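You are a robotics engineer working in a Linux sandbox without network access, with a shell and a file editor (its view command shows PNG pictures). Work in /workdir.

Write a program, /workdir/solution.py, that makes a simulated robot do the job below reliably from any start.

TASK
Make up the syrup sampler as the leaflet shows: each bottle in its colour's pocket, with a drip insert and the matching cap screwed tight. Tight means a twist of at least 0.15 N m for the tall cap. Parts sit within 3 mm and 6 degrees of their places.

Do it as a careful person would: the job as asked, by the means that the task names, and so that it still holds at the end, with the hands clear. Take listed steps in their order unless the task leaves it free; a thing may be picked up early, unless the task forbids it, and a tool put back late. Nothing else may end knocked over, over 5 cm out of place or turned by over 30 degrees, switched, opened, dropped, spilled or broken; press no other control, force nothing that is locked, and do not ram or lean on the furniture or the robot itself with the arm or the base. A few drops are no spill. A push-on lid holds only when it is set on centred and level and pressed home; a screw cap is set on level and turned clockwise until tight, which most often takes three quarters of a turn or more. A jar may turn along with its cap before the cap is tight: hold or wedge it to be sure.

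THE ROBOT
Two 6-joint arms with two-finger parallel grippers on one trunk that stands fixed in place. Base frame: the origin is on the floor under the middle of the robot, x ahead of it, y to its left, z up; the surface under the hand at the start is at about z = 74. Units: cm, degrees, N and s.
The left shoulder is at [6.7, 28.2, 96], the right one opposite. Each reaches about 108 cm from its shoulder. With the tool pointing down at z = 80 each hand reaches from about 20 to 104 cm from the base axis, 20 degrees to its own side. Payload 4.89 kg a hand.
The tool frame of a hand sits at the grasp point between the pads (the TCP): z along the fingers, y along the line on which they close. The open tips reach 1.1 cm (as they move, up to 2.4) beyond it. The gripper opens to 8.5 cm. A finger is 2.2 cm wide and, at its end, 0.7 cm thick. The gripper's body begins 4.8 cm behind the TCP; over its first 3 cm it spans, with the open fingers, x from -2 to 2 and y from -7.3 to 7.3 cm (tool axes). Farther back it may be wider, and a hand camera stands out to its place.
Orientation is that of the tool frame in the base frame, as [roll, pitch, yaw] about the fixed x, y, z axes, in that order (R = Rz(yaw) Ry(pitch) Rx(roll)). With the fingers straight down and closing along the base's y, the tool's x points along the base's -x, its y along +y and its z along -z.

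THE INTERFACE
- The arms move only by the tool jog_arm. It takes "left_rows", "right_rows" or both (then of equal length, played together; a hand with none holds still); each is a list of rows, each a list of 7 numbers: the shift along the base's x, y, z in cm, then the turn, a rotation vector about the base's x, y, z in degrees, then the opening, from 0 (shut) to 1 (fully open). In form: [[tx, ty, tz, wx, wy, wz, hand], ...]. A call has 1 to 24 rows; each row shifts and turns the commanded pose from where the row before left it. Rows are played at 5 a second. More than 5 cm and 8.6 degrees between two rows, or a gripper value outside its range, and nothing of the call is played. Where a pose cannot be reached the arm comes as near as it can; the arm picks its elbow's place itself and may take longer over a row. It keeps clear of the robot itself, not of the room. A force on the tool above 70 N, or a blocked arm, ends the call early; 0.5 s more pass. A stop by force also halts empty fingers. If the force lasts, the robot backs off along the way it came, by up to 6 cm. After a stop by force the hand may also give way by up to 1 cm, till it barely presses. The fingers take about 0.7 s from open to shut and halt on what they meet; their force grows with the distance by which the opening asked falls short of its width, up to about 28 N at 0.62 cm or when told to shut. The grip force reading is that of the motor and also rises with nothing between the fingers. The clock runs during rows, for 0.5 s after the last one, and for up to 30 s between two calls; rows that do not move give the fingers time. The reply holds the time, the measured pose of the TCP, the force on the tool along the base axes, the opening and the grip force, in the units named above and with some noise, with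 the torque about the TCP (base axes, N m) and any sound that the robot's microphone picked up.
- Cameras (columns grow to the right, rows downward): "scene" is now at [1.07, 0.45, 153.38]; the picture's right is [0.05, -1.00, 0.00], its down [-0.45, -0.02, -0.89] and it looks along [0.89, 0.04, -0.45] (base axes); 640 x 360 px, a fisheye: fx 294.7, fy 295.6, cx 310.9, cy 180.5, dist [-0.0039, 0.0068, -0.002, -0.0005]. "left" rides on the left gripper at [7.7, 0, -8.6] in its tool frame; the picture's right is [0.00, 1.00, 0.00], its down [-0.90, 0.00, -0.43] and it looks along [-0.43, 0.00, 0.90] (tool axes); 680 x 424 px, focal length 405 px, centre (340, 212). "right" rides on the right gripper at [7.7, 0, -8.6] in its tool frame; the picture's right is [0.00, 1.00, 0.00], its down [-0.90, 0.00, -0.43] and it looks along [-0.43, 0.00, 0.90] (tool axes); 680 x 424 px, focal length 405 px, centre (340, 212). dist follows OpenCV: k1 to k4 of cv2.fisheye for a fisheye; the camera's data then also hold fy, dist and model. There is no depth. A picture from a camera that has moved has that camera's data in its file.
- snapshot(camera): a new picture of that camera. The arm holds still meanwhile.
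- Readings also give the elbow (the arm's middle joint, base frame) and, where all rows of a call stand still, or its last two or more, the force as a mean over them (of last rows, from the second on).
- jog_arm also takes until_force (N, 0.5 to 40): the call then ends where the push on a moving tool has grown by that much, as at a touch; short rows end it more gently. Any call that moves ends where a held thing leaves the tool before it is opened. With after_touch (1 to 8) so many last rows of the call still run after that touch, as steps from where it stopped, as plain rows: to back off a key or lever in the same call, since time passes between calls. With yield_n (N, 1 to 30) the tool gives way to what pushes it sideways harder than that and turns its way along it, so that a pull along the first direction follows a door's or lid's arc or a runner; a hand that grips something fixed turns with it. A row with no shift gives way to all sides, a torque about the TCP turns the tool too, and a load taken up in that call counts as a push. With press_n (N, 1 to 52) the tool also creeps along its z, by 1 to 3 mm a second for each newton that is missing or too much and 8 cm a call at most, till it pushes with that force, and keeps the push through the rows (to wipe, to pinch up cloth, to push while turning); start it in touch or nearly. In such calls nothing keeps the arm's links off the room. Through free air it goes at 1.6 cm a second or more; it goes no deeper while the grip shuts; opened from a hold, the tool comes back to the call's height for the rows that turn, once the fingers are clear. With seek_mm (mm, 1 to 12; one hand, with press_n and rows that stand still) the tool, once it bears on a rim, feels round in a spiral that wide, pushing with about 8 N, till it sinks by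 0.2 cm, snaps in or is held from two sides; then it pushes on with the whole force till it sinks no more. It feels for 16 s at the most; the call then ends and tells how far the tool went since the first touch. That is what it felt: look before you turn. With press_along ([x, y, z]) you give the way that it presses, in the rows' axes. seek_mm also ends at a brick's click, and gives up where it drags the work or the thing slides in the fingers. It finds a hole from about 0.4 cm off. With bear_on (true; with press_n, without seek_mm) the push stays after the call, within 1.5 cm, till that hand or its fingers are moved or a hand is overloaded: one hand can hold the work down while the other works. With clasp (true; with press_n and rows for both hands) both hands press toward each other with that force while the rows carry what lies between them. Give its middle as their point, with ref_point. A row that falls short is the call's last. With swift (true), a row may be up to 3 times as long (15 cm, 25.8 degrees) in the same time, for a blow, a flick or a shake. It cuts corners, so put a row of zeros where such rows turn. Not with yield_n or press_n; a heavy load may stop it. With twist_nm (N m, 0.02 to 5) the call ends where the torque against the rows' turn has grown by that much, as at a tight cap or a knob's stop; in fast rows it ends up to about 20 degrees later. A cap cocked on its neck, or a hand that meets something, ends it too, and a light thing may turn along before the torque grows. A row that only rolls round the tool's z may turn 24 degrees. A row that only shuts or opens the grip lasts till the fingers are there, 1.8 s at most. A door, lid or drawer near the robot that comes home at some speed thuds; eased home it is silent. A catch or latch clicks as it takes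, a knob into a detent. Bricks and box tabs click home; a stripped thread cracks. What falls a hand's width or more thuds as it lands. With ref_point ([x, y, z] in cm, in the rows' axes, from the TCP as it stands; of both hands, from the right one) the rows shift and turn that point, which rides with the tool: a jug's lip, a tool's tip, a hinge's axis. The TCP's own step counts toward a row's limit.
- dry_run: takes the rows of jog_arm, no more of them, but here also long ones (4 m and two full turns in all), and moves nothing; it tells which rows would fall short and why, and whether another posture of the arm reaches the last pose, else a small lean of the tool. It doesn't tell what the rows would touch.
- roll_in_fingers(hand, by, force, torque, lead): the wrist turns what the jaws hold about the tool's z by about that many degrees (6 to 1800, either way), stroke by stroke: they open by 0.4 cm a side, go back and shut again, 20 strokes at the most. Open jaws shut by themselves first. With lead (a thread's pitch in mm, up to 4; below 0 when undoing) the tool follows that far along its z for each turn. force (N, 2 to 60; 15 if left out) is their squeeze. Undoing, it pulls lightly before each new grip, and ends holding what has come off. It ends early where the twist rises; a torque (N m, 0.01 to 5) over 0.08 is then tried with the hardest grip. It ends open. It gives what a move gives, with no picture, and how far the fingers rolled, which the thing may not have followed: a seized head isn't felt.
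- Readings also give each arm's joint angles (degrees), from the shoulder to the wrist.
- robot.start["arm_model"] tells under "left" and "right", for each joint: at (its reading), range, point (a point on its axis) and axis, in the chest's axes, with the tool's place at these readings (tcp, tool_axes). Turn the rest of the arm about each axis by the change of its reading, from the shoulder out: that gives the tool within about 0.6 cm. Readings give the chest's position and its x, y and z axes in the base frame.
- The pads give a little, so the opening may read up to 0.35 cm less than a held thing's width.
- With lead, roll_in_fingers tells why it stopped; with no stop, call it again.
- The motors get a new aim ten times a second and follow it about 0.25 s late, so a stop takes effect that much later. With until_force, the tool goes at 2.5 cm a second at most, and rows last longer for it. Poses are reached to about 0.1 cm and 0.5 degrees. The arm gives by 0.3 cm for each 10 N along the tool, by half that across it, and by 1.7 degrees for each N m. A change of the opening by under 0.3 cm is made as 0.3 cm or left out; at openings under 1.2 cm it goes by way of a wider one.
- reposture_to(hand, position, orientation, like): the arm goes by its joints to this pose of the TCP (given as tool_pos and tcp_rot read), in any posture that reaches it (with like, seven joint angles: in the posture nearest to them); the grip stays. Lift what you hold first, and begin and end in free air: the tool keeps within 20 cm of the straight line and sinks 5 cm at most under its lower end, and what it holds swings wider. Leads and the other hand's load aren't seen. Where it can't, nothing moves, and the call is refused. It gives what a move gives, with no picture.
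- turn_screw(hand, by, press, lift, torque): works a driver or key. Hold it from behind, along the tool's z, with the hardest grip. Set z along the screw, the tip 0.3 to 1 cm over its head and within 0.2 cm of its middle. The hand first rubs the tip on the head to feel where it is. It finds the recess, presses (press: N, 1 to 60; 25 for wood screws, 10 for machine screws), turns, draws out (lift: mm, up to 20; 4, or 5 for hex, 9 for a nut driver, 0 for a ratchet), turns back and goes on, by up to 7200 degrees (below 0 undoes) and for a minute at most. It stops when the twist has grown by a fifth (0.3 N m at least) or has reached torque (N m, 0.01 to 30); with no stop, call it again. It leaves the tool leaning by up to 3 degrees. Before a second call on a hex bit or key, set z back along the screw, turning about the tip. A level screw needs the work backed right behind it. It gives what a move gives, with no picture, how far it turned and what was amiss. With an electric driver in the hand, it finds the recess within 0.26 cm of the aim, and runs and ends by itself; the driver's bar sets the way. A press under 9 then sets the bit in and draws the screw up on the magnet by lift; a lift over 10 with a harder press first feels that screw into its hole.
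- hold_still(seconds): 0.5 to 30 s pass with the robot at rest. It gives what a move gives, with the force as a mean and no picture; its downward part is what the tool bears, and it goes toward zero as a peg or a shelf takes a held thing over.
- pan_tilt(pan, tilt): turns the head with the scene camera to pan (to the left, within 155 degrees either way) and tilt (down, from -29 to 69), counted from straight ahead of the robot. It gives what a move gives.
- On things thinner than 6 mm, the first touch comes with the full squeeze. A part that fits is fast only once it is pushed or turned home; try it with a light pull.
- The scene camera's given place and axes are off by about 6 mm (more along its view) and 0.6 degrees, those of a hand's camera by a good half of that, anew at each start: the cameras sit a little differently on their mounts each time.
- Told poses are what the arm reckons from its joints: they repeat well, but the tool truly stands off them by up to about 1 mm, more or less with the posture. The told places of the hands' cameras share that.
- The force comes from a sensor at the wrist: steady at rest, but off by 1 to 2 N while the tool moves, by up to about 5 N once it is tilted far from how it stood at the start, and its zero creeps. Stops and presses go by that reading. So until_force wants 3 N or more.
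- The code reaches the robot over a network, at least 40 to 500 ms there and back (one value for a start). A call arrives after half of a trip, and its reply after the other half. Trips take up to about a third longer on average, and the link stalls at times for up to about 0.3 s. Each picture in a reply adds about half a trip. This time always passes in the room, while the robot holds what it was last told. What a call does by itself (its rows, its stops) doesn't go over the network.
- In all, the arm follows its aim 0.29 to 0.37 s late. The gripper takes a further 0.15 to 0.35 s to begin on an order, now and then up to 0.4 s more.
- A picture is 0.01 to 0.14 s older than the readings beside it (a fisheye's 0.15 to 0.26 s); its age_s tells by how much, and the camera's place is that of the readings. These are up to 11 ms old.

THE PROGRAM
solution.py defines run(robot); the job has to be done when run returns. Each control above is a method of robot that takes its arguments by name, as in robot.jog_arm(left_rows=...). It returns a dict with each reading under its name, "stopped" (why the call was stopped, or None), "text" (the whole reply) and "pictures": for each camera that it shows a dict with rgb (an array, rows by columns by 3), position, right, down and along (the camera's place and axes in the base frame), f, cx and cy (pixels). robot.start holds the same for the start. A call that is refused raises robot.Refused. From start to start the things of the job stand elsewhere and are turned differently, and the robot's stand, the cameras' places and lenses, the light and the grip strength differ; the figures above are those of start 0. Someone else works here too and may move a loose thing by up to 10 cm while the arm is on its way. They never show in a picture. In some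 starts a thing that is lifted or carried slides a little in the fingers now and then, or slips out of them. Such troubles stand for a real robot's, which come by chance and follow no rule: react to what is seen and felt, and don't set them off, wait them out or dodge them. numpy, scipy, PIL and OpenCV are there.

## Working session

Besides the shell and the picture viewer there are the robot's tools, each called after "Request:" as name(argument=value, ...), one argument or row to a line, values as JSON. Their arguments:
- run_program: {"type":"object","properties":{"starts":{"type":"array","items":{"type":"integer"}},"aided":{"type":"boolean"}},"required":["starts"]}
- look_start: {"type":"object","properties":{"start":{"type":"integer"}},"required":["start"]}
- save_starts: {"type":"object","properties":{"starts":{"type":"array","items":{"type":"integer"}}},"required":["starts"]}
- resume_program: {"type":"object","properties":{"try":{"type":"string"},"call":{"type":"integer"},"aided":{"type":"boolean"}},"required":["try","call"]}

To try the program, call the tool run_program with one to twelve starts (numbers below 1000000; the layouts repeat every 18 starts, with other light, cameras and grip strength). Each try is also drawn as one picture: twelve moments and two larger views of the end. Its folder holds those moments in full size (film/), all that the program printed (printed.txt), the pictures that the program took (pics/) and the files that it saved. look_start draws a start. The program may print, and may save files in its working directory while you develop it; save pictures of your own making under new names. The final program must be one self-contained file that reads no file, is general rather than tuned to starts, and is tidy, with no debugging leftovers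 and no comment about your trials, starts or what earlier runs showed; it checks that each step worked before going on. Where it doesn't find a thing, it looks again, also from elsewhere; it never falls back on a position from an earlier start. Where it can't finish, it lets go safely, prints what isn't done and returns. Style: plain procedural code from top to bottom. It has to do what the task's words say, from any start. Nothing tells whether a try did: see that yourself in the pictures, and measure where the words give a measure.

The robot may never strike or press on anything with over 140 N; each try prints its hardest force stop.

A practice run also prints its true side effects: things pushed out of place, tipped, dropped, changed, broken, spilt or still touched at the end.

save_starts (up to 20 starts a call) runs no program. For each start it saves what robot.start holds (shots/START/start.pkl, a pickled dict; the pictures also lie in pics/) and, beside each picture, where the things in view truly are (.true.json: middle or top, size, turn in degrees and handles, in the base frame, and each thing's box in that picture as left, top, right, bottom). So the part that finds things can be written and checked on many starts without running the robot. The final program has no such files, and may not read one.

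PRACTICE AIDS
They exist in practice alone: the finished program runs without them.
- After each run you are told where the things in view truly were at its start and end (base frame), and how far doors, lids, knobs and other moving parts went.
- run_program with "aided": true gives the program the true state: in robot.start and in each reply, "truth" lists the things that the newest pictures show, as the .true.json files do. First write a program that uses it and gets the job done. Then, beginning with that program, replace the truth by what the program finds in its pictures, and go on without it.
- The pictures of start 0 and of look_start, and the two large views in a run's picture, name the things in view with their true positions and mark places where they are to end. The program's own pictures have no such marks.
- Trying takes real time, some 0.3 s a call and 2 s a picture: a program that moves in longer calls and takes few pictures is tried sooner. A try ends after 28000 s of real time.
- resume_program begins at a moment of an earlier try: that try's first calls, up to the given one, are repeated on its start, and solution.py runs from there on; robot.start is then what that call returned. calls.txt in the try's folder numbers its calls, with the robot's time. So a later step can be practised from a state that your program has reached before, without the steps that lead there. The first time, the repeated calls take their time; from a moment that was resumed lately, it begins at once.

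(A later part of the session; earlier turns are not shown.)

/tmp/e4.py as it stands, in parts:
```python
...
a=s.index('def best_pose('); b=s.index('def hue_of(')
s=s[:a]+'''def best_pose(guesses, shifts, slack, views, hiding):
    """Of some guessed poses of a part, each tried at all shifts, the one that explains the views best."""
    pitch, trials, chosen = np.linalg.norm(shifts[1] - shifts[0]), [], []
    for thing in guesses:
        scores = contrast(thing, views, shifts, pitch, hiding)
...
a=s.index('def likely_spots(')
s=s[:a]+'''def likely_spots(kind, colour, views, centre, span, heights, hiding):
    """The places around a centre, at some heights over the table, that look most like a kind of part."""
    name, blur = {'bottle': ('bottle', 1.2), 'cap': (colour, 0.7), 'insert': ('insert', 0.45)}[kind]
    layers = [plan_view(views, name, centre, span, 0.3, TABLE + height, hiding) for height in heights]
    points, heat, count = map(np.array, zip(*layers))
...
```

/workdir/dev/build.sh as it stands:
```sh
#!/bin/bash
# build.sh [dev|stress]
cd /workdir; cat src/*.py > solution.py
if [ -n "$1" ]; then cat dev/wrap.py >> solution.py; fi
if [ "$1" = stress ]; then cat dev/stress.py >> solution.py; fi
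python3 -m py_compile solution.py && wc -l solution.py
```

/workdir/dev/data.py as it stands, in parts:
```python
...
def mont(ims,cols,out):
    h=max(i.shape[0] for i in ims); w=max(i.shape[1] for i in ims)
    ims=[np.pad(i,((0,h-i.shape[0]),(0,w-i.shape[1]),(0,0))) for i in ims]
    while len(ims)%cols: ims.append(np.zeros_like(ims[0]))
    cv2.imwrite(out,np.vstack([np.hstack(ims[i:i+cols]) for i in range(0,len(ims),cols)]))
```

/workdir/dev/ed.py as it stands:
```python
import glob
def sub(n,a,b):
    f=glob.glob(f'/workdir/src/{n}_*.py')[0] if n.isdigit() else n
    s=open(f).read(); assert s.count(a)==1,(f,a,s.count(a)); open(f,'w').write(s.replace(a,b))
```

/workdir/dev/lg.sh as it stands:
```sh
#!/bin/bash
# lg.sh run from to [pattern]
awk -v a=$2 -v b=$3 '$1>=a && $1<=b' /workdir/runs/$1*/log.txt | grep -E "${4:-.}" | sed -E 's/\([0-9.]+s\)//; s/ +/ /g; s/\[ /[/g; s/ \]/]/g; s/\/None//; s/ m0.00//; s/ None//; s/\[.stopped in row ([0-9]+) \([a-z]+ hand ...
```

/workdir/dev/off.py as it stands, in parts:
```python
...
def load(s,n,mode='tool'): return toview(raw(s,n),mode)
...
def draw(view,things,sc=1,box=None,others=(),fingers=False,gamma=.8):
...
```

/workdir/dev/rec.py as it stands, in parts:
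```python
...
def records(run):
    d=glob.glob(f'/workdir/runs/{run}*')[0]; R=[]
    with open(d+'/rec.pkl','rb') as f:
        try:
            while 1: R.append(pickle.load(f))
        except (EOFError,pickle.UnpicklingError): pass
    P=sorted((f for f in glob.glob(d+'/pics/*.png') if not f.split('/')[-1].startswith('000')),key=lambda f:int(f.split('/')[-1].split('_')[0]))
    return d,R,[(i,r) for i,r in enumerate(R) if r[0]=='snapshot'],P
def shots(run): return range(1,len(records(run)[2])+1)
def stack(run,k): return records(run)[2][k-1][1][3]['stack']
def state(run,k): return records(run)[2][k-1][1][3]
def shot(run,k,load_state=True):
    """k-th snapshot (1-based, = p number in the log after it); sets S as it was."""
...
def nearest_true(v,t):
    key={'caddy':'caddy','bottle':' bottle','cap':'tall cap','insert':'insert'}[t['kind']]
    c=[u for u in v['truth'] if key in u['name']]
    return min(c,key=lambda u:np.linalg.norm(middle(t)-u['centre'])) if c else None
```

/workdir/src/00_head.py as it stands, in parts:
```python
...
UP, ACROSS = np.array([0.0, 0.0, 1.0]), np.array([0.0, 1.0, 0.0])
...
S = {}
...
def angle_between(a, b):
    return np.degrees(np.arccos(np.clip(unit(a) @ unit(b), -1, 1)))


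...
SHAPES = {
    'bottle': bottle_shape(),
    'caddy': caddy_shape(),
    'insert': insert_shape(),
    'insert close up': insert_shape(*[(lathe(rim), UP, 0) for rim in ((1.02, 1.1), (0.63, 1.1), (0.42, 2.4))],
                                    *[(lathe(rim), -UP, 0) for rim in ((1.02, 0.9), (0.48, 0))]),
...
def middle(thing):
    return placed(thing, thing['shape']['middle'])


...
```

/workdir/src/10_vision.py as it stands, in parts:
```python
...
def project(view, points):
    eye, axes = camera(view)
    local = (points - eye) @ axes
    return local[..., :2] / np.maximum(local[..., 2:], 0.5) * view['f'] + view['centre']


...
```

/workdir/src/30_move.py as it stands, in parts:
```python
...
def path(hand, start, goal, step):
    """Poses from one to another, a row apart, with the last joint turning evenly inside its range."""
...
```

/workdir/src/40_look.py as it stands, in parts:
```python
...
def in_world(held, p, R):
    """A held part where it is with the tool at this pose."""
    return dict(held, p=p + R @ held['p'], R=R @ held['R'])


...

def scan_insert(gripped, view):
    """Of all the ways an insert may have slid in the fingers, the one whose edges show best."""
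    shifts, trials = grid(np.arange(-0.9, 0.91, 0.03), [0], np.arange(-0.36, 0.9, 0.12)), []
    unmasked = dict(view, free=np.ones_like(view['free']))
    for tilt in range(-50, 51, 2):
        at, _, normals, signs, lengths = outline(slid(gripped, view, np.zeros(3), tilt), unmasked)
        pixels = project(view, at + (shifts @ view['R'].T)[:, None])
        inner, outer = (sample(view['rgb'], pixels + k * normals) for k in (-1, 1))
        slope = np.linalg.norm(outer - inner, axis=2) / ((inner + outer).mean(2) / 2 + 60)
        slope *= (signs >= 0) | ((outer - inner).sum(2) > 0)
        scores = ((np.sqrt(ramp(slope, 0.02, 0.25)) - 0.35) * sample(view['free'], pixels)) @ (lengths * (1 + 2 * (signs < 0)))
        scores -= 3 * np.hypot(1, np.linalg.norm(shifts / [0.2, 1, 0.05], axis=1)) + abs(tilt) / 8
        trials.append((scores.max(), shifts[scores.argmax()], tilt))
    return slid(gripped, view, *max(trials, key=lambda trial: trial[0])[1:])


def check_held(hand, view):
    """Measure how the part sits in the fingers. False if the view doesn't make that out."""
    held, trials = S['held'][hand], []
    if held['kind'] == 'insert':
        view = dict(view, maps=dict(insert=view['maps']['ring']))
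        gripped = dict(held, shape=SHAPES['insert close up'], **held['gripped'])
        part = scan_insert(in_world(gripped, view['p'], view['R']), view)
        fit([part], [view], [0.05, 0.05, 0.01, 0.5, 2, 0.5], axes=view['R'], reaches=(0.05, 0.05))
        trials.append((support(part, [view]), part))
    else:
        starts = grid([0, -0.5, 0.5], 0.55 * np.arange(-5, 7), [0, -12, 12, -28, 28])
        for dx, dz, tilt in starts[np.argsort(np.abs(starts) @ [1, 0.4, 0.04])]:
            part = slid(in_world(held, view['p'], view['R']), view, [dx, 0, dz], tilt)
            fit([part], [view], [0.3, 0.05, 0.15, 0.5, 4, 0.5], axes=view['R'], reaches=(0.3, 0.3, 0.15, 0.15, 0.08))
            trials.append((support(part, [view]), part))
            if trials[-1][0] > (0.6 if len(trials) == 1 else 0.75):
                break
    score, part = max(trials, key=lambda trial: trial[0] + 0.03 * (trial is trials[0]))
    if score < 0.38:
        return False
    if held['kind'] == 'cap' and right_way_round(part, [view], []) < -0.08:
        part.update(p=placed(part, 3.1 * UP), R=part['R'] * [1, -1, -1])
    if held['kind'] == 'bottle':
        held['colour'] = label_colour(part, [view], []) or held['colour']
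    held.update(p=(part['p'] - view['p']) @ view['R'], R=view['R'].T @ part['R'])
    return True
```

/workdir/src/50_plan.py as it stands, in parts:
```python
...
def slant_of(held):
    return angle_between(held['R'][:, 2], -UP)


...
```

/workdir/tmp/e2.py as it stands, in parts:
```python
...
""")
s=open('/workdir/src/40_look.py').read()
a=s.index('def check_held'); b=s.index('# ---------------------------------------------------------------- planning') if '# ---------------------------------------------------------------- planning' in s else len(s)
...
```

```bash
cd /workdir; for s in 206 209 211; do echo == $s; W=190 dev/lg.sh 027_start$s 0 100000 'FLIP|Setback|> pick|> land|pick.*insert|land.*tilt|END' | grep -v -E "bottle|pick cap" | head -60; done
```

```text
== 206
 65 p24 177.3 land [64. 7. 74.] tilt 0
 244 p69 591.8 FLIP tilt now 0.0
 244 p69 591.8 pick insert right cost 1.8 slant 20 lean 20 roll 3 open 2.5
 251 p71 603.7 land [69.06 -28. 75.28] tilt 62
 263 p74 625.8 FLIP tilt now 61.60850962348881
 263 p74 625.8 pick insert right cost 5.7 slant 110 lean 48 roll -7 open 3.3
 270 p76 638.2 land [69.12 -28. 76.15] tilt 111
 283 p79 660.1 FLIP tilt now 111.95192551836452
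 283 p79 660.1 pick insert right cost 5.9 slant 130 lean 18 roll 1 open 3.3
 290 p81 672.1 land [68. -28. 77.2] tilt 180
 303 p84 696.1 FLIP tilt now 180.0
 310 p86 710.1 pick insert right cost 0.0 slant 0 lean 0 roll -4 open 2.5
 339 p94 769.3 pick insert right cost 0.2 slant 0 lean 0 roll -23 open 2.5
 368 p102 832.8 FLIP tilt now 111.64244628056157
 368 p102 832.8 pick insert right cost 6.0 slant 140 lean 28 roll 77 open 3.3
 375 p104 846.3 land [60. -26. 77.2] tilt 180
 388 p107 871.2 FLIP tilt now 180.0
 394 p109 887.7 pick insert right cost 5.6 slant 110 lean 1 roll 82 open 3.3
 401 p111 899.1 land [78.53 -28.92 75.28] tilt 62
 414 p114 927.0 pick insert right cost 5.1 slant 20 lean 43 roll -110 open 2.5
 445 p122 1006.4 pick insert right cost 5.8 slant 140 lean 40 roll 3 open 3.3
 452 p124 1024.5 land [59.12 -28. 76.15] tilt 111
 465 p127 1052.1 pick insert right cost 5.4 slant 110 lean 2 roll 2 open 3.3
 472 p129 1063.9 land [59.06 -4. 74.48] tilt 62
 485 p132 1088.1 pick insert right cost 3.3 slant 20 lean 42 roll 29 open 2.5
 492 p134 1100.8 land [58.92 -28.53 75.28] tilt 62
 505 p137 1125.5 pick insert right cost 3.0 slant 20 lean 42 roll 37 open 2.5
 550 p150 1236.1 pick insert right cost 5.9 slant 140 lean 40 roll -17 open 3.3
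 557 p152 1252.9 land [61.12 -28. 76.15] tilt 111
 570 p155 1276.7 pick insert right cost 5.4 slant 110 lean 2 roll -7 open 3.3
 577 p157 1288.5 land [68.92 -28.53 75.28] tilt 62
 589 p160 1310.0 pick insert right cost 3.0 slant 20 lean 42 roll 33 open 2.5
 596 p162 1323.1 land [60.92 -28.53 75.28] tilt 62
 608 p165 1343.5 pick insert right cost 3.0 slant 20 lean 42 roll 35 open 2.5
 615 p167 1356.2 land [60.92 -28.53 75.28] tilt 62
 627 p170 1375.9 pick insert right cost 3.0 slant 20 lean 42 roll 35 open 2.5
 634 p172 1388.6 land [60.92 -28.53 75.28] tilt 62
 646 p175 1408.8 pick insert right cost 3.0 slant 20 lean 42 roll 21 open 2.5
 871 p217 1944.9 land [60. -28. 74.8] tilt 0
 928 p226 2075.3 END missing []
== 209
 70 p24 200.2 land [71.5 7. 74.] tilt 0
 246 p69 604.1 FLIP tilt now 0.0
 246 p69 604.1 pick insert right cost 1.8 slant 20 lean 20 roll -3 open 2.5
 253 p71 617.4 land [70.92 -11.47 74.48] tilt 62
 266 p74 648.2 FLIP tilt now 62.98191071360859
 266 p74 648.2 pick insert right cost 5.6 slant 70 lean 7 roll 4 open 3.3
 273 p76 661.7 land [70.97 -11.44 75.35] tilt 111
 286 p79 686.9 FLIP tilt now 111.17233910934877
 286 p79 686.9 pick insert right cost 5.9 slant 130 lean 19 roll -14 open 3.3
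 293 p81 700.4 SETBACK FLIP no landing @ advance>fit_next
 295 p82 703.4 land [70.97 -11.44 75.35] tilt 111
 322 p90 773.9 pick insert right cost 0.0 slant 0 lean 0 roll 5 open 2.5
 353 p98 846.1 pick insert right cost 0.1 slant 0 lean 0 roll 15 open 2.5
 381 p106 912.2 FLIP tilt now 0.0
 381 p106 912.2 pick insert right cost 1.8 slant 20 lean 20 roll 3 open 2.5
 388 p108 925.5 land [90.92 -31.47 75.28] tilt 62
 400 p111 953.4 FLIP tilt now 61.140292915015074
 400 p111 953.4 pick insert right cost 5.8 slant 60 lean 1 roll 120 open 3.3
 407 p113 969.6 land [90.97 -31.44 76.15] tilt 111
 420 p116 996.1 FLIP tilt now 111.79550107175945
 420 p116 996.1 pick insert right cost 6.5 slant 120 lean 8 roll 132 open 3.3
 427 p118 1012.6 land [90. -32. 77.2] tilt 180
 440 p121 1039.3 FLIP tilt now 180.0
 447 p123 1060.2 pick insert right cost 5.4 slant 110 lean 1 roll -15 open 3.3
 454 p125 1074.0 land [70.92 -12.53 74.48] tilt 62
 467 p128 1099.9 pick insert right cost 0.0 slant 0 lean 0 roll 7 open 2.5
 496 p136 1167.0 pick insert right cost 3.1 slant 20 lean 42 roll 48 open 2.5
 527 p144 1243.5 pick insert right cost 5.9 slant 140 lean 40 roll 44 open 3.3
 534 p146 1261.2 land [71.12 -12. 75.35] tilt 111
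 547 p149 1287.8 pick insert right cost 5.5 slant 110 lean 2 roll 30 open 3.3
 554 p151 1301.8 land [70.92 -12.53 74.48] tilt 62
 567 p154 1326.8 pick insert right cost 3.1 slant 20 lean 42 roll 47 open 2.5
 700 p180 1671.0 land [78. -34. 74.8] tilt 0
 767 p193 1829.5 land [78. -34. 74.8] tilt 0
 834 p206 1990.8 land [78. -34. 74.8] tilt 0
 893 p215 2136.8 END missing []
== 211
 67 p24 181.2 land [59.5 8.5 74.] tilt 0
 259 p74 620.0 pick insert right cost 0.0 slant 0 lean 0 roll -2 open 2.5
 287 p82 678.4 pick insert right cost 0.0 slant 0 lean 0 roll -4 open 2.5
 316 p90 738.4 FLIP tilt now 0.0
 316 p90 738.4 pick insert right cost 1.8 slant 20 lean 20 roll -9 open 2.5
 323 p92 750.8 land [54.92 -5.47 74.48] tilt 62
 335 p95 773.3 FLIP tilt now 62.67416588001383
 335 p95 773.3 pick insert right cost 5.8 slant 110 lean 47 roll -2 open 3.3
 342 p97 785.8 land [56.97 -5.44 75.35] tilt 111
 355 p100 808.1 FLIP tilt now 111.62124275597208
 355 p100 808.1 pick insert right cost 6.1 slant 130 lean 18 roll -7 open 3.3
 362 p102 820.1 land [56. -6. 76.4] tilt 180
 393 p111 895.0 pick insert right cost 0.4 slant 0 lean 0 roll -56 open 2.5
 422 p119 957.3 pick insert right cost 5.6 slant 110 lean 2 roll -60 open 3.3
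 429 p121 969.2 land [72.92 -26.53 75.28] tilt 62
 442 p124 993.5 pick insert right cost 5.6 slant 20 lean 43 roll 6 open 2.5
 471 p132 1057.6 pick insert right cost 5.7 slant 110 lean 2 roll 0 open 3.3
 478 p134 1069.9 land [55.06 -6. 74.48] tilt 62
 491 p137 1093.1 pick insert right cost 4.1 slant 20 lean 43 roll 23 open 2.5
 722 p179 1621.0 land [62. -28. 74.8] tilt 0
 783 p188 1758.8 END missing []
```

```bash
cd /workdir && W=200 dev/lg.sh 027_start206 470 690 | grep -v -E "^ ?[0-9]+ p[0-9]+ [0-9.]+ \. " | head -90
```

```text
 471 p128 1063.9 pick -> p [-1.44 0. 1.6] [0.94 0. 0.34] o 1.96 [err [-0.01 0.1 2.5] tilt 112] 
 472 p129 1063.9 held True p [-1.51 0.07 1.6] [0.94 0. 0.34] o 1.96 [err [0.06 0.07 0.01] tilt 110] sup 0.72 
 472 p129 1063.9 land [59.06 -4. 74.48] tilt 62
 475 p130 1070.4 held True p [-1.51 0.07 1.65] [0.95 0. 0.31] o 1.96 [err [0.06 0.07 -0.01] tilt 61] sup 0.58 
 477 p130 1075.8 creep -> 0.17 F [-1.2 0.1 -0.6] 
 485 p132 1088.1 inspect -> insert [57.97 -4.08 75.04] tilt 62 m0.74 [err [-0.03 0.02 0.04] tilt 62] was [58. -4.03 75.06]; loose 7 
 485 p132 1088.1 pick insert right cost 3.3 slant 20 lean 42 roll 29 open 2.5
 489 p133 1097.4 creep -> 0.04 F [3.4 1.7 0.1] 
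 491 p133 1100.8 pick -> p [-0.63 0. 3.79] [0.34 0. -0.94] o 1.19 [err [-0.02 0.05 2.6] tilt 62] 
 492 p134 1100.8 held True p [-1. 0.02 4.68] [0.27 0. -0.96] o 1.19 [err [0.89 -0.08 -0.22] tilt 62] sup 0.31 
 492 p134 1100.8 land [58.92 -28.53 75.28] tilt 62
 495 p135 1107.4 held True p [-0.77 0.04 4.17] [0.31 0. -0.95] o 1.19 [err [0.29 -0.18 -0.07] tilt 66] sup 0.47 
 497 p135 1113.2 creep -> 0.07 F [2.7 1.4 1.] 
 505 p137 1125.5 inspect -> insert [57.73 -27.86 75.84] tilt 62 m0.82 [err [0.03 0.04 0.04] tilt 62] was [58.05 -28. 75.76]; loose 7 
 505 p137 1125.5 pick insert right cost 3.0 slant 20 lean 42 roll 37 open 2.5
 509 p138 1134.8 creep -> 0.01 F [2.8 1.9 0.8] 
 511 p138 1138.2 pick -> p [-0.63 0. 3.79] [0.34 0. -0.94] o 1.19 [err [0.02 0.01 2.53] tilt 62] 
 512 p139 1138.2 held True p [-0.79 0.04 4.17] [0.32 0. -0.95] o 1.19 [err [0.37 -0.15 -0.12] tilt 62] sup 0.47 
 512 p139 1138.2 set_in 1 cherry
 520 p141 1155.8 held True p [-0.7 0.04 3.92] [0.33 0. -0.94] o 1.19 [err [0.13 -0.03 -0.08] tilt 1] sup 0.37 
 520 p141 1155.8 hover -> roll 105 bottle/cherry [58.37 7.28 79.1] tilt 0 [err [0.07 -0.02 -0.] tilt 0 che] 
 521 p141 1161.7 creep -> 0.05 F [0.9 0.6 -0.8] 
 529 p143 1177.8 examine -> insert [58.37 7.28 83.7] tilt 0 [err [0.07 -0.02 -0.] tilt 0] home 
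 529 p143 1177.8 confirm -> True 
 535 p145 1196.9 SETBACK the insert is not where it was @ inspect
 535 p145 1196.9 recover 
 550 p150 1236.1 inspect -> insert [75.39 -30.26 76.] tilt 180 m0.88 [err [-0.01 0.04 0.] tilt 180] was [75.43 -30.28 76.]; loose 6 
 550 p150 1236.1 pick insert right cost 5.9 slant 140 lean 40 roll -17 open 3.3
 554 p151 1249.5 creep -> -0.01 F [2.9 2. -0.1] 
 556 p151 1252.9 pick -> p [-0.64 0. 1.17] [0.64 0. 0.77] o 1.99 [err [0.05 0.06 2.5] tilt 180] 
 557 p152 1252.9 held True p [-0.77 0.06 1.15] [0.61 0. 0.79] o 1.99 [err [0.16 0.04 0.] tilt 179] sup 0.56 
 557 p152 1252.9 land [61.12 -28. 76.15] tilt 111
 560 p153 1258.8 held True p [-0.78 0.03 1.17] [0.64 0. 0.77] o 1.99 [err [0.01 0.02 -0.18] tilt 109] sup 0.65 
 562 p153 1264.2 creep -> 0.07 F [0.3 0.9 -0.4] 
 570 p155 1276.7 inspect -> insert [60. -27.69 75.71] tilt 112 m0.83 [err [0. 0.01 0.01] tilt 112] was [60.04 -28. 75.64]; loose 6 
 570 p155 1276.7 pick insert right cost 5.4 slant 110 lean 2 roll -7 open 3.3
 574 p156 1284.9 creep -> 0.02 F [0.4 1.1 -0.2] 
 576 p156 1288.5 pick -> p [-1.44 0. 1.6] [0.94 0. 0.34] o 1.96 [err [0.03 0.05 2.51] tilt 112] 
 577 p157 1288.5 held True p [-1.52 0.06 1.75] [0.95 0. 0.32] o 1.96 [err [0.1 0.02 -0.02] tilt 110] sup 0.72 
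 577 p157 1288.5 land [68.92 -28.53 75.28] tilt 62
 580 p158 1293.6 held True p [-1.51 0.05 1.78] [0.96 0. 0.3] o 1.96 [err [0.08 0.03 -0.13] tilt 62] sup 0.72 
 581 p158 1297.7 creep -> 0.07 F [-0.6 0.8 -1.2] 
 589 p160 1310.0 inspect -> insert [68.07 -28. 75.84] tilt 62 m0.85 [err [0.07 0. 0.04] tilt 62] was [68.03 -27.99 75.75]; loose 6 
 589 p160 1310.0 pick insert right cost 3.0 slant 20 lean 42 roll 33 open 2.5
 593 p161 1319.7 creep -> 0.00 F [2.4 1.2 1.] 
 595 p161 1323.1 pick -> p [-0.63 0. 3.79] [0.34 0. -0.94] o 1.19 [err [0.05 -0.01 2.49] tilt 62] 
 596 p162 1323.1 held True p [-1.07 0.01 4.67] [0.28 -0. -0.96] o 1.19 [err [0.89 -0.48 -0.29] tilt 62] sup 0.43 
 596 p162 1323.1 land [60.92 -28.53 75.28] tilt 62
 599 p163 1327.3 held True p [-0.95 0.02 4.28] [0.33 0. -0.94] o 1.19 [err [0.52 -0.32 -0.13] tilt 66] sup 0.41 
 600 p163 1331.4 creep -> 0.05 F [3.2 1.5 1.1] 
 608 p165 1343.5 inspect -> insert [59.4 -27.72 75.84] tilt 62 m0.81 [err [-0. -0.02 0.04] tilt 62] was [59.94 -27.97 75.75]; loose 6 
 608 p165 1343.5 pick insert right cost 3.0 slant 20 lean 42 roll 35 open 2.5
 612 p166 1352.6 creep -> 0.01 F [3. 2. 1.] 
 614 p166 1356.2 pick -> p [-0.63 0. 3.79] [0.34 0. -0.94] o 1.19 [err [0. 0.02 2.53] tilt 62] 
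 615 p167 1356.2 held True p [-1.06 0.01 4.67] [0.28 -0. -0.96] o 1.19 [err [0.84 -0.43 -0.27] tilt 62] sup 0.40 
 615 p167 1356.2 land [60.92 -28.53 75.28] tilt 62
 618 p168 1359.8 held True p [-1. 0.02 4.4] [0.33 0. -0.94] o 1.19 [err [0.57 -0.33 -0.15] tilt 66] sup 0.43 
 619 p168 1363.8 creep -> -0.01 F [3. 1.4 1.4] 
 627 p170 1375.9 inspect -> insert [59.43 -27.75 75.84] tilt 62 m0.84 [err [0.03 0.05 0.04] tilt 62] was [60. -28.04 75.68]; loose 6 
 627 p170 1375.9 pick insert right cost 3.0 slant 20 lean 42 roll 35 open 2.5
 631 p171 1385.0 creep -> -0.00 F [2.7 1.8 1.3] 
 633 p171 1388.6 pick -> p [-0.63 0. 3.79] [0.34 0. -0.94] o 1.19 [err [0.03 0.09 2.51] tilt 62] 
 634 p172 1388.6 held True p [-1.06 0.01 4.67] [0.27 0. -0.96] o 1.19 [err [0.86 -0.47 -0.27] tilt 62] sup 0.41 
 634 p172 1388.6 land [60.92 -28.53 75.28] tilt 62
 637 p173 1392.2 held True p [-1.07 0.01 4.67] [0.28 0. -0.96] o 1.19 [err [0.86 -0.44 -0.2] tilt 66] sup 0.41 
 638 p173 1396.3 creep -> -0.03 F [3.3 1.8 0.9] 
 646 p175 1408.8 inspect -> insert [58.9 -27.96 75.84] tilt 62 m0.83 [err [0. 0.04 0.04] tilt 62] was [59.9 -27.94 75.66]; loose 6 
 646 p175 1408.8 pick insert right cost 3.0 slant 20 lean 42 roll 21 open 2.5
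 650 p176 1417.6 creep -> 0.02 F [2.9 1.8 0.8] 
 652 p176 1421.1 pick -> p [-0.63 0. 3.79] [0.34 0. -0.94] o 1.19 [err [0.02 0.08 2.57] tilt 62] 
 653 p177 1421.1 held True p [-0.8 0.04 4.17] [0.32 0. -0.95] o 1.19 [err [0.4 -0.1 -0.07] tilt 62] sup 0.44 
 653 p177 1421.1 set_in 2 mint
 661 p179 1438.3 held True p [-0.69 0.04 4.06] [0.3 0. -0.95] o 1.19 [err [0.1 -0.09 -0.24] tilt 2] sup 0.48 
 661 p179 1438.3 hover -> roll 102 bottle/mint [63.97 6.96 79.1] tilt 0 [err [0.07 -0.04 -0.] tilt 0 min] 
 662 p179 1444.2 creep -> 0.01 F [0.9 0.8 -0.4] 
 670 p181 1460.0 examine -> insert [63.97 6.95 83.7] tilt 0 [err [0.07 -0.05 -0.] tilt 0] home 
 670 p181 1460.0 confirm -> True 
 676 p183 1472.9 inspect -> cap/ginger [59.79 -14.8 76.35] tilt 0 m0.72 [err [0.09 -0. 0.05] tilt 0] was [59.74 -14.87 76.35]; loose 5 
 676 p183 1472.9 pick cap right cost 0.1 slant 0 lean 0 roll -31 open 4.2
 680 p184 1480.6 creep -> 0.05 F [0.5 0.4 0.5] 
 682 p184 1484.2 pick -> p [-0. 0. 2.99] [0. 0. -1.] ginger o 2.83 [err [0.13 0.04 2.64] tilt 0] 
 683 p185 1484.2 held True p [0.04 0.05 3.03] [0.01 0. -1.] ginger o 2.83 [err [0.07 0.04 -0.] tilt 0] sup 0.70 
 683 p185 1484.2 set_in 4 ginger
 690 p187 1498.2 held True p [0.02 0.03 3.08] [0.01 0. -1.] ginger o 2.83 [err [0.01 -0.1 -0.04] tilt 0] sup 0.80 
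 690 p187 1498.2 hover -> roll -166 bottle/ginger [75.2 6.3 79.1] tilt 0 [err [0. -0. -0.] tilt 0 gin] 
```

```bash
cd /workdir && cat dev/t11.py | head -50; cat > /tmp/q.py <<'E'
exec(open('/workdir/dev/rec.py').read())
ims=[]
for k in (134,139,141,162,167,172,177,179,115,117):
    v=shot('027_start206',k); held=S['held']['right']
    if not held: continue
    g=in_world(dict(held,shape=SHAPES['insert close up'],**held['gripped']),v['p'],v['R'])
    check_held('right',v); t=in_world(dict(held,shape=SHAPES['insert close up']),v['p'],v['R'])
    box=(project(v,middle(g)),(55,55))
    ims+= [draw(v,[],3,box),draw(v,[g],3,box),draw(v,[t],3,box)]
mont(ims[:24],6,'tmp/a.png')
E
python3 /tmp/q.py
```

```text
exec(open('/workdir/dev/rec.py').read())
def surveys(run):
    ks=[k for k in shots(run) if 'survey_board' in stack(run,k)]
    for h in SIDE:
        kk=[k for k in ks if records(run)[2][k-1][1][1]['camera']==h][-4:]
        if kk:
            V=[shot(run,k) for k in kk]; shot(run,kk[-1]+1); yield h,V
for d in sorted(glob.glob('/workdir/runs/'+sys.argv[1]+'*'))[int(sys.argv[2])::2]:
    run=d.split('/')[-1]; line=f'{run[4:]} L{int(run.split("start")[1])%18}'
    for h,V in surveys(run):
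        B=S['fixed']+[S['caddy']]; bd=[t for t in B if t['kind']=='board'][h=='right']; t0=time.process_time()
        F=find_parts(V,bd['p'],30,B)
        T={(u['name'],tuple(u['centre'])):u for v in V for u in v['truth'] if kind_of(u) in (('bottle',) if h=='left' else ('cap','insert'))}
        line+=f' | {h[0]} {len(F)}/{len(T)} {time.process_time()-t0:.0f}s min '+' '.join(f"{min([f['merit'] for f in F if f['kind']==k],default=0):.2f}" for k in (('bottle',) if h=='left' else ('cap','insert')))
        A=[u for v in V for u in v['truth']]
        for u in T.values():
            if not any(f['kind']==kind_of(u) and np.linalg.norm(middle(f)-u['centre'])<.6 and abs(tl(f)-u['tilt'])<12 for f in F): line+=f" MISS {u['name'][-8:]} {u['centre']} t{u['tilt']}"
        for f in F:
            if np.linalg.norm(compare(f,A)[1])>.6: line+=f" FALSE {f['kind']} {middle(f)} {f['merit']:.2f}"
        if h=='left':
            line+=f" cup {len(find_cups(V,bd['p']+[30,0,0]))} {len(find_cups(V,bd['p']+[-5,22,0]))}"
    print(line,flush=True)
```

View /workdir/tmp/a.png

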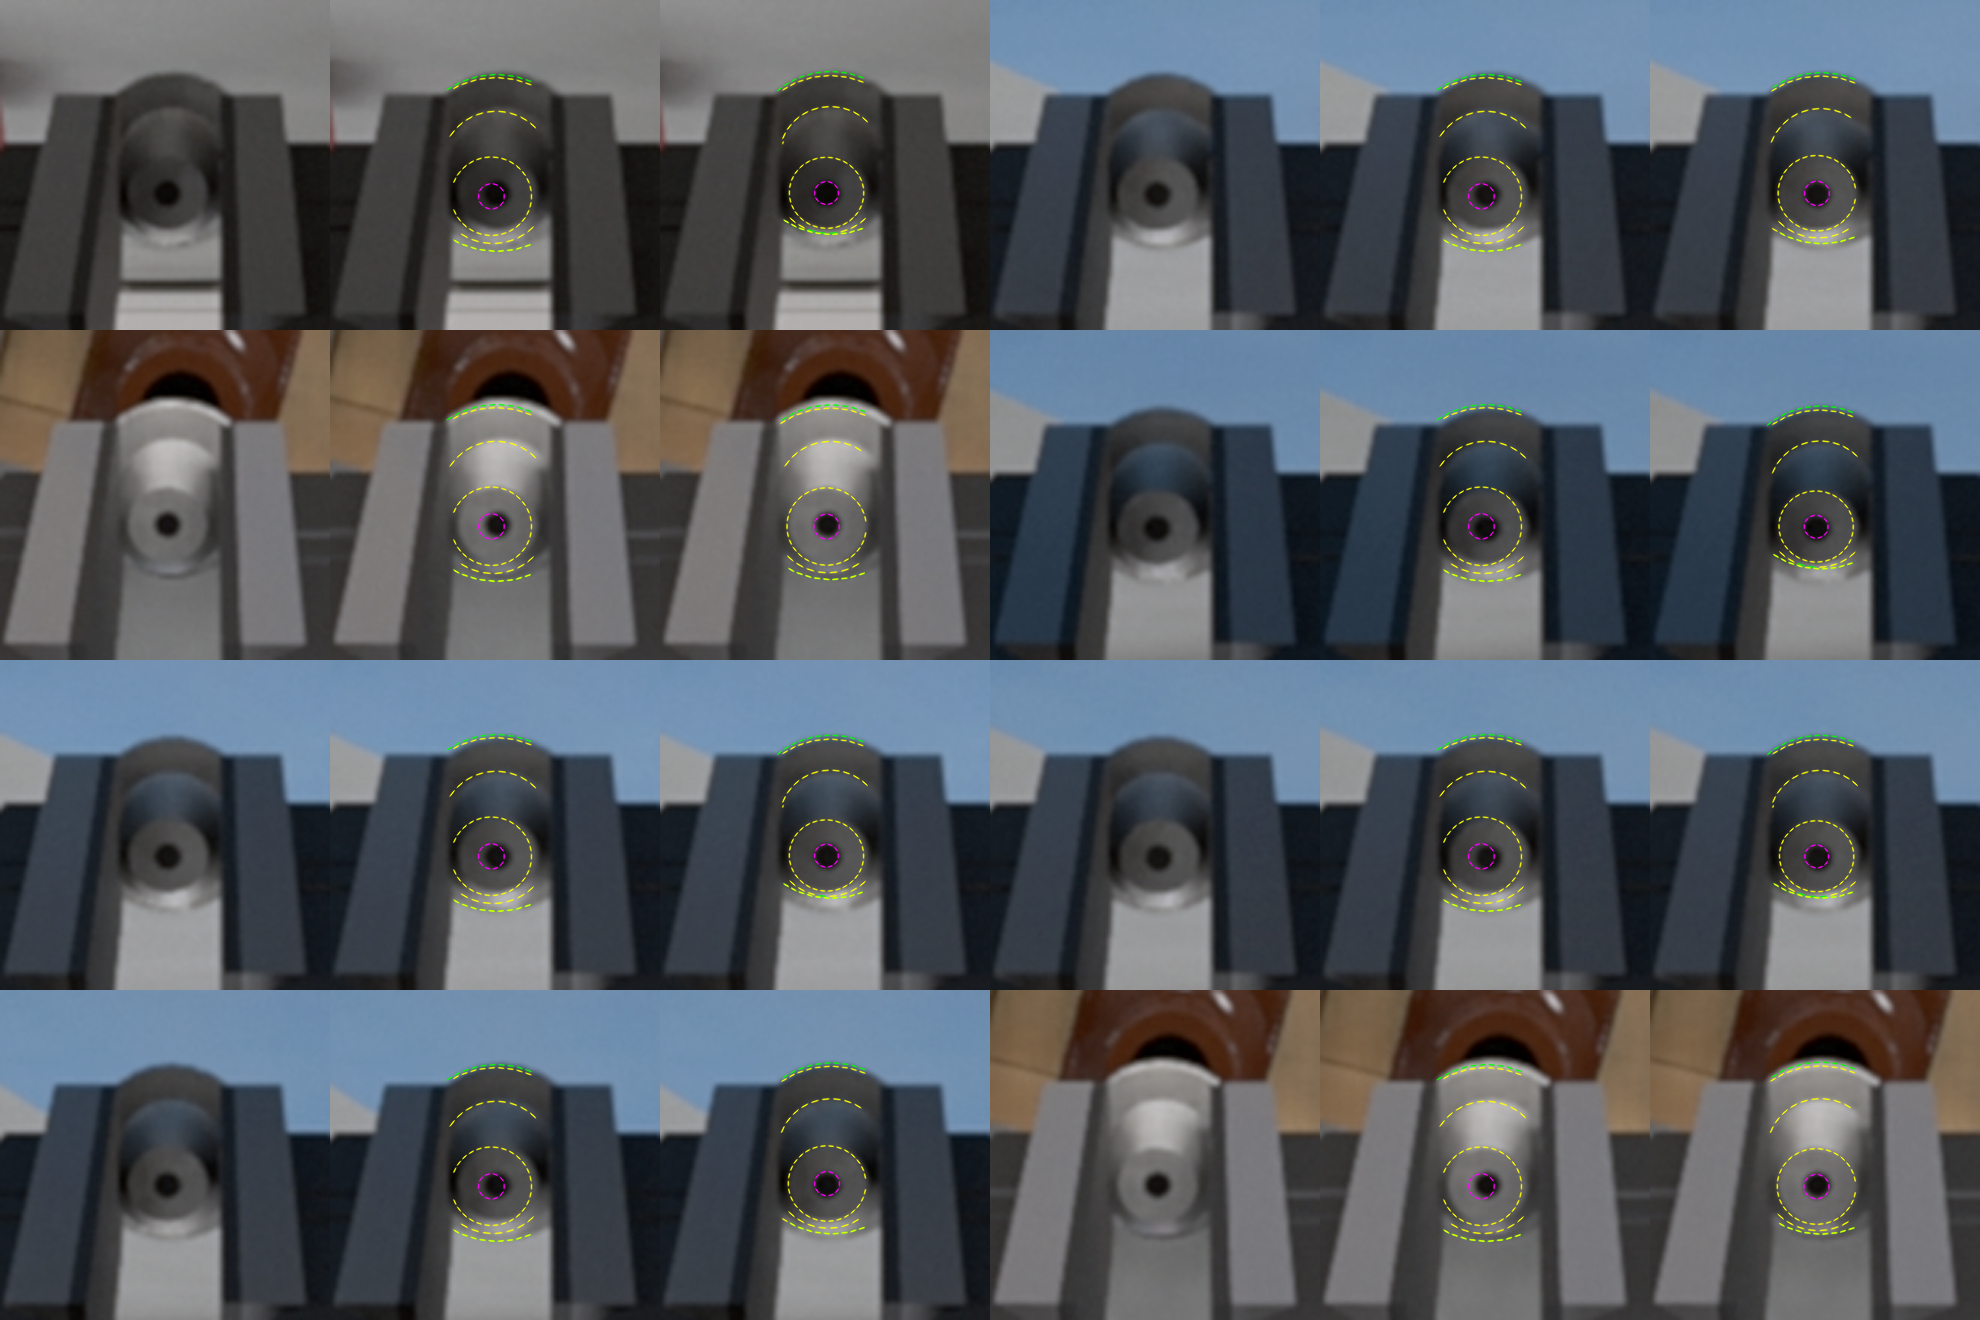

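```bash
cd /workdir && cat > dev/u4.py <<'E'
exec(open('/workdir/dev/rec.py').read())
from multiprocessing import Pool
src=open('/workdir/src/40_look.py').read()
base=src[src.index('def scan_insert'):src.index('def check_held')]
VARS={'old':base}
exec(open('/workdir/tmp/vars.py').read())
def one(run):
    out=[]
    for k in shots(run):
        st=state(run,k); h=records(run)[2][k-1][1][1]['camera']; held=st['held'][h]
        if not held or held['kind']!='insert' or 'gripped' not in held: continue
        if 'hover' in st['stack'] and k<len(shots(run)) and 'hover' in stack(run,k+1): continue
        v=shot(run,k); held=S['held'][h]; u=nearest_true(v,in_world(held,v['p'],v['R']))
        if not u or np.linalg.norm(middle(in_world(held,v['p'],v['R']))-u['centre'])>2: continue
        row=[]
        for name,code in VARS.items():
            exec(code,globals()); S['held'][h]=dict(held); t0=time.process_time(); ok=check_held(h,v); t=in_world(S['held'][h],v['p'],v['R'])
            e=(middle(t)-u['centre'])@v['R']
            row.append([ok,*e,angle_between(t['R'][:,2],UP)-u['tilt'],time.process_time()-t0])
        g=in_world(dict(held,**held['gripped']),v['p'],v['R'])
        row.append([1,*((middle(g)-u['centre'])@v['R']),angle_between(g['R'][:,2],UP)-u['tilt'],0])
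        out.append((run,k,'hover' in st['stack'],round(slant_of(dict(held,**held['gripped']))*np.sign(held['gripped']['R'][0,2]+1e-6)),np.array(row)))
    records.cache_clear()
    return out
RUNS=[d.split('/')[-1] for pat in sys.argv[1:] for d in sorted(glob.glob('/workdir/runs/'+pat+'*')) if glob.glob(d+'/rec.pkl')]
A=sum(Pool(2).map(one,RUNS,1),[]); pickle.dump(A,open('/workdir/tmp/u4.pkl','wb'))
for i,name in enumerate([*VARS,'nominal']):
    M=np.array([a[4][i] for a in A]); e=np.linalg.norm(M[:,1:4],axis=1); hv=np.array([a[2] for a in A])
    print(name,len(M),'fail',int((M[:,0]==0).sum()),'err pct',np.percentile(e,[50,90,97,100]),'n>.3',(e>.3).sum(),'hover',np.percentile(e[hv],[50,90,100]),'tilt',np.percentile(abs(M[:,4]),[50,90,100]),'t %.2f'%M[:,5].mean())
for a in A:
    if np.linalg.norm(a[4][1:-1,1:4],axis=1).max()>.33: print(a[:4],np.linalg.norm(a[4][:,1:4],axis=1),a[4][:,4])
E
cat > tmp/vars.py <<'E'
VARS['y3']=base.replace("0.03), [0], np","0.03), [-0.05, 0, 0.05], np")
E
timeout 575 python3 dev/u4.py 027 020 017
```

```text
old 229 fail 1 err pct [0.09 0.2  0.63 1.05] n>.3 15 hover [0.09 0.17 0.37] tilt [ 1.06  2.71 15.83] t 0.79
y3 229 fail 0 err pct [0.09 0.16 0.21 0.32] n>.3 1 hover [0.1  0.15 0.23] tilt [ 0.95  2.37 15.83] t 2.44
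nominal 229 fail 0 err pct [0.08 0.12 0.16 0.21] n>.3 0 hover [0.08 0.12 0.21] tilt [0.5  1.36 2.8 ] t 0.00
```

```bash
cd /workdir && python3 - <<'E'
import pickle,numpy as np
np.set_printoptions(precision=2,suppress=True)
for a in pickle.load(open('tmp/u4.pkl','rb')):
    if abs(a[4][1,4])>4 or np.linalg.norm(a[4][1,1:4])>.22: print(a[:4],a[4][1,1:5],a[4][2,1:5])
E
timeout 570 python3 dev/u4.py 016 018
```

```text
('027_start206', 82, False, 130) [  0.28   0.11  -0.12 -15.22] [-0.1   0.04 -0.05  0.29]
('027_start206', 105, False, -140) [ 0.08  0.06 -0.04  4.52] [-0.03 -0.02 -0.05  0.5 ]
('027_start206', 112, False, -110) [ 0.11  0.06 -0.02  4.08] [-0.03  0.01  0.    0.3 ]
('027_start209', 81, False, 130) [ 0.09 -0.09 -0.1  -4.59] [ 0.02 -0.09 -0.08  0.4 ]
('027_start209', 82, False, 130) [ 0.11 -0.07 -0.04 -4.71] [ 0.03 -0.07 -0.02  0.4 ]
('027_start209', 83, False, 130) [ 0.03 -0.01 -0.08 -5.31] [-0.05 -0.01 -0.07 -0.1 ]
('027_start211', 103, False, 130) [ -0.    -0.01   0.03 -15.83] [-0.02 -0.01 -0.03 -0.24]
('027_start211', 104, False, 130) [ 0.07 -0.01  0.02 -9.87] [-0.   -0.01 -0.01 -0.24]
('020_start206', 96, False, -110) [ 0.14  0.03 -0.21 -0.21] [ 0.06 -0.01 -0.09  0.7 ]
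('020_start206', 108, False, -110) [ 0.08  0.11 -0.22  0.14] [ 0.01  0.07 -0.1   0.2 ]
('017_start141', 163, True, 20) [ 0.01 -0.04  0.01  4.27] [-0.03 -0.04 -0.    0.35]
('017_start142', 176, False, -110) [ 0.11 -0.03 -0.23  0.06] [-0.05 -0.02  0.01  0.9 ]
('017_start143', 209, True, 20) [-0.2   0.06  0.1  -0.37] [-0.07  0.05 -0.03  0.33]
('017_start144', 160, True, 20) [ 0.07 -0.05 -0.02  6.18] [-0.   -0.05 -0.04  0.51]
('017_start147', 131, True, 20) [ 0.08  0.02 -0.21 -0.74] [-0.07 -0.02 -0.09  0.8 ]
old 209 fail 0 err pct [0.08 0.16 0.22 0.28] n>.3 0 hover [0.08 0.14 0.26] tilt [0.95 1.87 3.33] t 0.76
y3 209 fail 0 err pct [0.08 0.15 0.22 0.28] n>.3 0 hover [0.07 0.13 0.26] tilt [0.95 1.87 3.33] t 2.36
nominal 209 fail 0 err pct [0.07 0.13 0.15 0.21] n>.3 0 hover [0.07 0.12 0.21] tilt [ 0.4   1.   15.86] t 0.00
```

```bash
cd /workdir && python3 - <<'E'
import sys; sys.path.insert(0,'dev')
from ed import sub
s=open('src/40_look.py').read()
if '[-0.05, 0, 0.05]' not in s:
    sub('40',"0.03), [0], np.arange(-0.36","0.03), [-0.05, 0, 0.05], np.arange(-0.36")
E
grep -n "0.05, 0, 0.05" src/40_look.py; for s in 206 211; do W=200 dev/lg.sh 027_start$s 0 10000 'SETBACK'; done; W=200 dev/lg.sh 027_start206 529 550 | grep -v -E "^ ?[0-9]+ p[0-9]+ [0-9.]+ \. "; W=200 dev/lg.sh 027_start211 0 400 | grep -B3 -A4 SETBACK
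```

```text
189:    shifts, trials = grid(np.arange(-0.9, 0.91, 0.03), [-0.05, 0, 0.05], np.arange(-0.36, 0.9, 0.12)), []
 535 p145 1196.9 SETBACK the insert is not where it was @ inspect
 245 p69 584.9 SETBACK the insert is not where it was @ inspect
 365 p103 825.5 SETBACK the part has turned in the fingers @ land
 529 p143 1177.8 examine -> insert [58.37 7.28 83.7] tilt 0 [err [0.07 -0.02 -0.] tilt 0] home 
 529 p143 1177.8 confirm -> True 
 535 p145 1196.9 SETBACK the insert is not where it was @ inspect
 535 p145 1196.9 recover 
 550 p150 1236.1 inspect -> insert [75.39 -30.26 76.] tilt 180 m0.88 [err [-0.01 0.04 0.] tilt 180] was [75.43 -30.28 76.]; loose 6 
 550 p150 1236.1 pick insert right cost 5.9 slant 140 lean 40 roll -17 open 3.3
 228 p65 538.9 creep -> 0.40 F [-2.4 2. 10.7] 
 236 p67 556.6 examine -> bottle/vanilla [49.41 3.46 79.1] tilt 0 [err [0.01 0.06 0.] tilt 0 van] home 
 236 p67 556.6 confirm -> True 
 245 p69 584.9 SETBACK the insert is not where it was @ inspect
 245 p69 584.9 recover 
 259 p74 620.0 inspect -> insert [72.39 -12.93 76.] tilt 0 m0.93 [err [-0.01 0.07 0.] tilt 0] was [72.22 -12.88 76.]; loose 10 
 259 p74 620.0 pick insert right cost 0.0 slant 0 lean 0 roll -2 open 2.5
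 263 p75 628.4 creep -> 0.02 F [0.2 0.4 0.2] 
--
 362 p102 820.1 held True p [-0.71 0. 1.3] [0.78 0. 0.63] o 1.94 [err [-0.08 -0.02 0.04] tilt 111] sup 0.62 
 362 p102 820.1 land [56. -6. 76.4] tilt 180
 365 p103 825.5 held True p [-0.94 0. 1.67] [0.93 0. 0.37] o 1.94 [err [0.02 0. -0.02] tilt 179] sup 0.36 
 365 p103 825.5 SETBACK the part has turned in the fingers @ land
 365 p103 825.5 recover 
 367 p104 828.1 held True p [-0.55 0. 1.17] [0.65 -0. 0.76] o 1.94 [err [-0.03 -0.02 -0.07] tilt 179] sup 0.40 
 367 p104 828.1 set_down_as_held 
 370 p104 838.1 . {'uf': 3} [53.97, -6.0, 77.15] roll -0.2 F [-0.3, 0.0, 0.5] T [0.0, -0.05, 0.01] o 1.94  STOP11 the force on the tool changed 
```

```bash
cd /workdir && dev/build.sh && python3 dev/lint.py; cp solution.py /tmp/final_v2.py; diff /tmp/final_v1.py solution.py; grep -n -E "open\(|pickle|truth|import " solution.py
```

```text
1910 solution.py
unused ['run'] longest 130
37c37
< PUT_DOWN = {'bottle': (0, 90), 'insert': (62,), 'cap': (0, 90)}
---
> PUT_DOWN = {'bottle': (0, 90), 'insert': (62, 111), 'cap': (0, 90)}
169c169
<     'insert': [(0, 0, 1), (62, 0, 360), (111, 0, 360)],
---
>     'insert': [(0, 0, 1), (62, 0, 360), (111, 0, 360), (180, 0, 1)],
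686c686,690
<     return 30 < stretch(hand, p, R[:, 2]) < 80.6 and abs(roll_of(hand, p, R)) < 171
---
>     """Whether the arm gets to a pose without folding its wrist against itself or the trunk, and never fell short of it."""
>     z = R[:, 2]
>     _, across, length = arm_pose(hand, p, z)
>     return (30 < length < 80.6 and abs(roll_of(hand, p, R)) < 171 and SIDE[hand] * across @ z < 0.85 and p[0] - 24.2 * z[0] > 26
>             and not any(np.hypot(*(p - at)[:2]) < 6 and z @ along > 0.97 for at, along in S['barred'][hand]))
777a782,783
>         if astray and not S['reply']['stopped'] and angle_between(R[:, 2], -UP) > 25:
>             S['barred'][hand].append((p, R[:, 2]))
1054c1060
<     shifts, trials = grid(np.arange(-0.9, 0.91, 0.03), [0], np.arange(-0.36, 0.9, 0.12)), []
---
>     shifts, trials = grid(np.arange(-0.9, 0.91, 0.03), [-0.05, 0, 0.05], np.arange(-0.36, 0.9, 0.12)), []
1167,1168c1173,1174
<             if reachable(hand, p, R) and reachable(hand, p + 4 * UP, R):
<                 repeats = sum(abs(R[:, 1] @ old[:, 1]) > 0.9 and R[:, 2] @ old[:, 2] > 0.98 for old in failed)
---
>             repeats = sum(abs(R[:, 1] @ old[:, 1]) > 0.9 and R[:, 2] @ old[:, 2] > 0.98 for old in failed)
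>             if repeats < 4 and reachable(hand, p, R) and reachable(hand, p + 4 * UP, R):
1340a1347
>     S['failed'].append((middle(part), R))
1347d1353
<     S['failed'].append((middle(part), R))
1879c1885,1886
<     S.update(twists=[[] for _ in POCKETS], failed=[], pending=None, setbacks=0, searches=0, caddy_moves=0)
---
>     S.update(twists=[[] for _ in POCKETS], pending=None, failed=[], barred={hand: [] for hand in SIDE})
>     S.update(setbacks=0, searches=0, caddy_moves=0)
7:from functools import lru_cache
8:from itertools import islice, product
10:import cv2
11:import numpy as np
12:from scipy import ndimage
13:from scipy.optimize import linear_sum_assignment
14:from scipy.spatial import ConvexHull
15:from scipy.spatial.transform import Rotation
```

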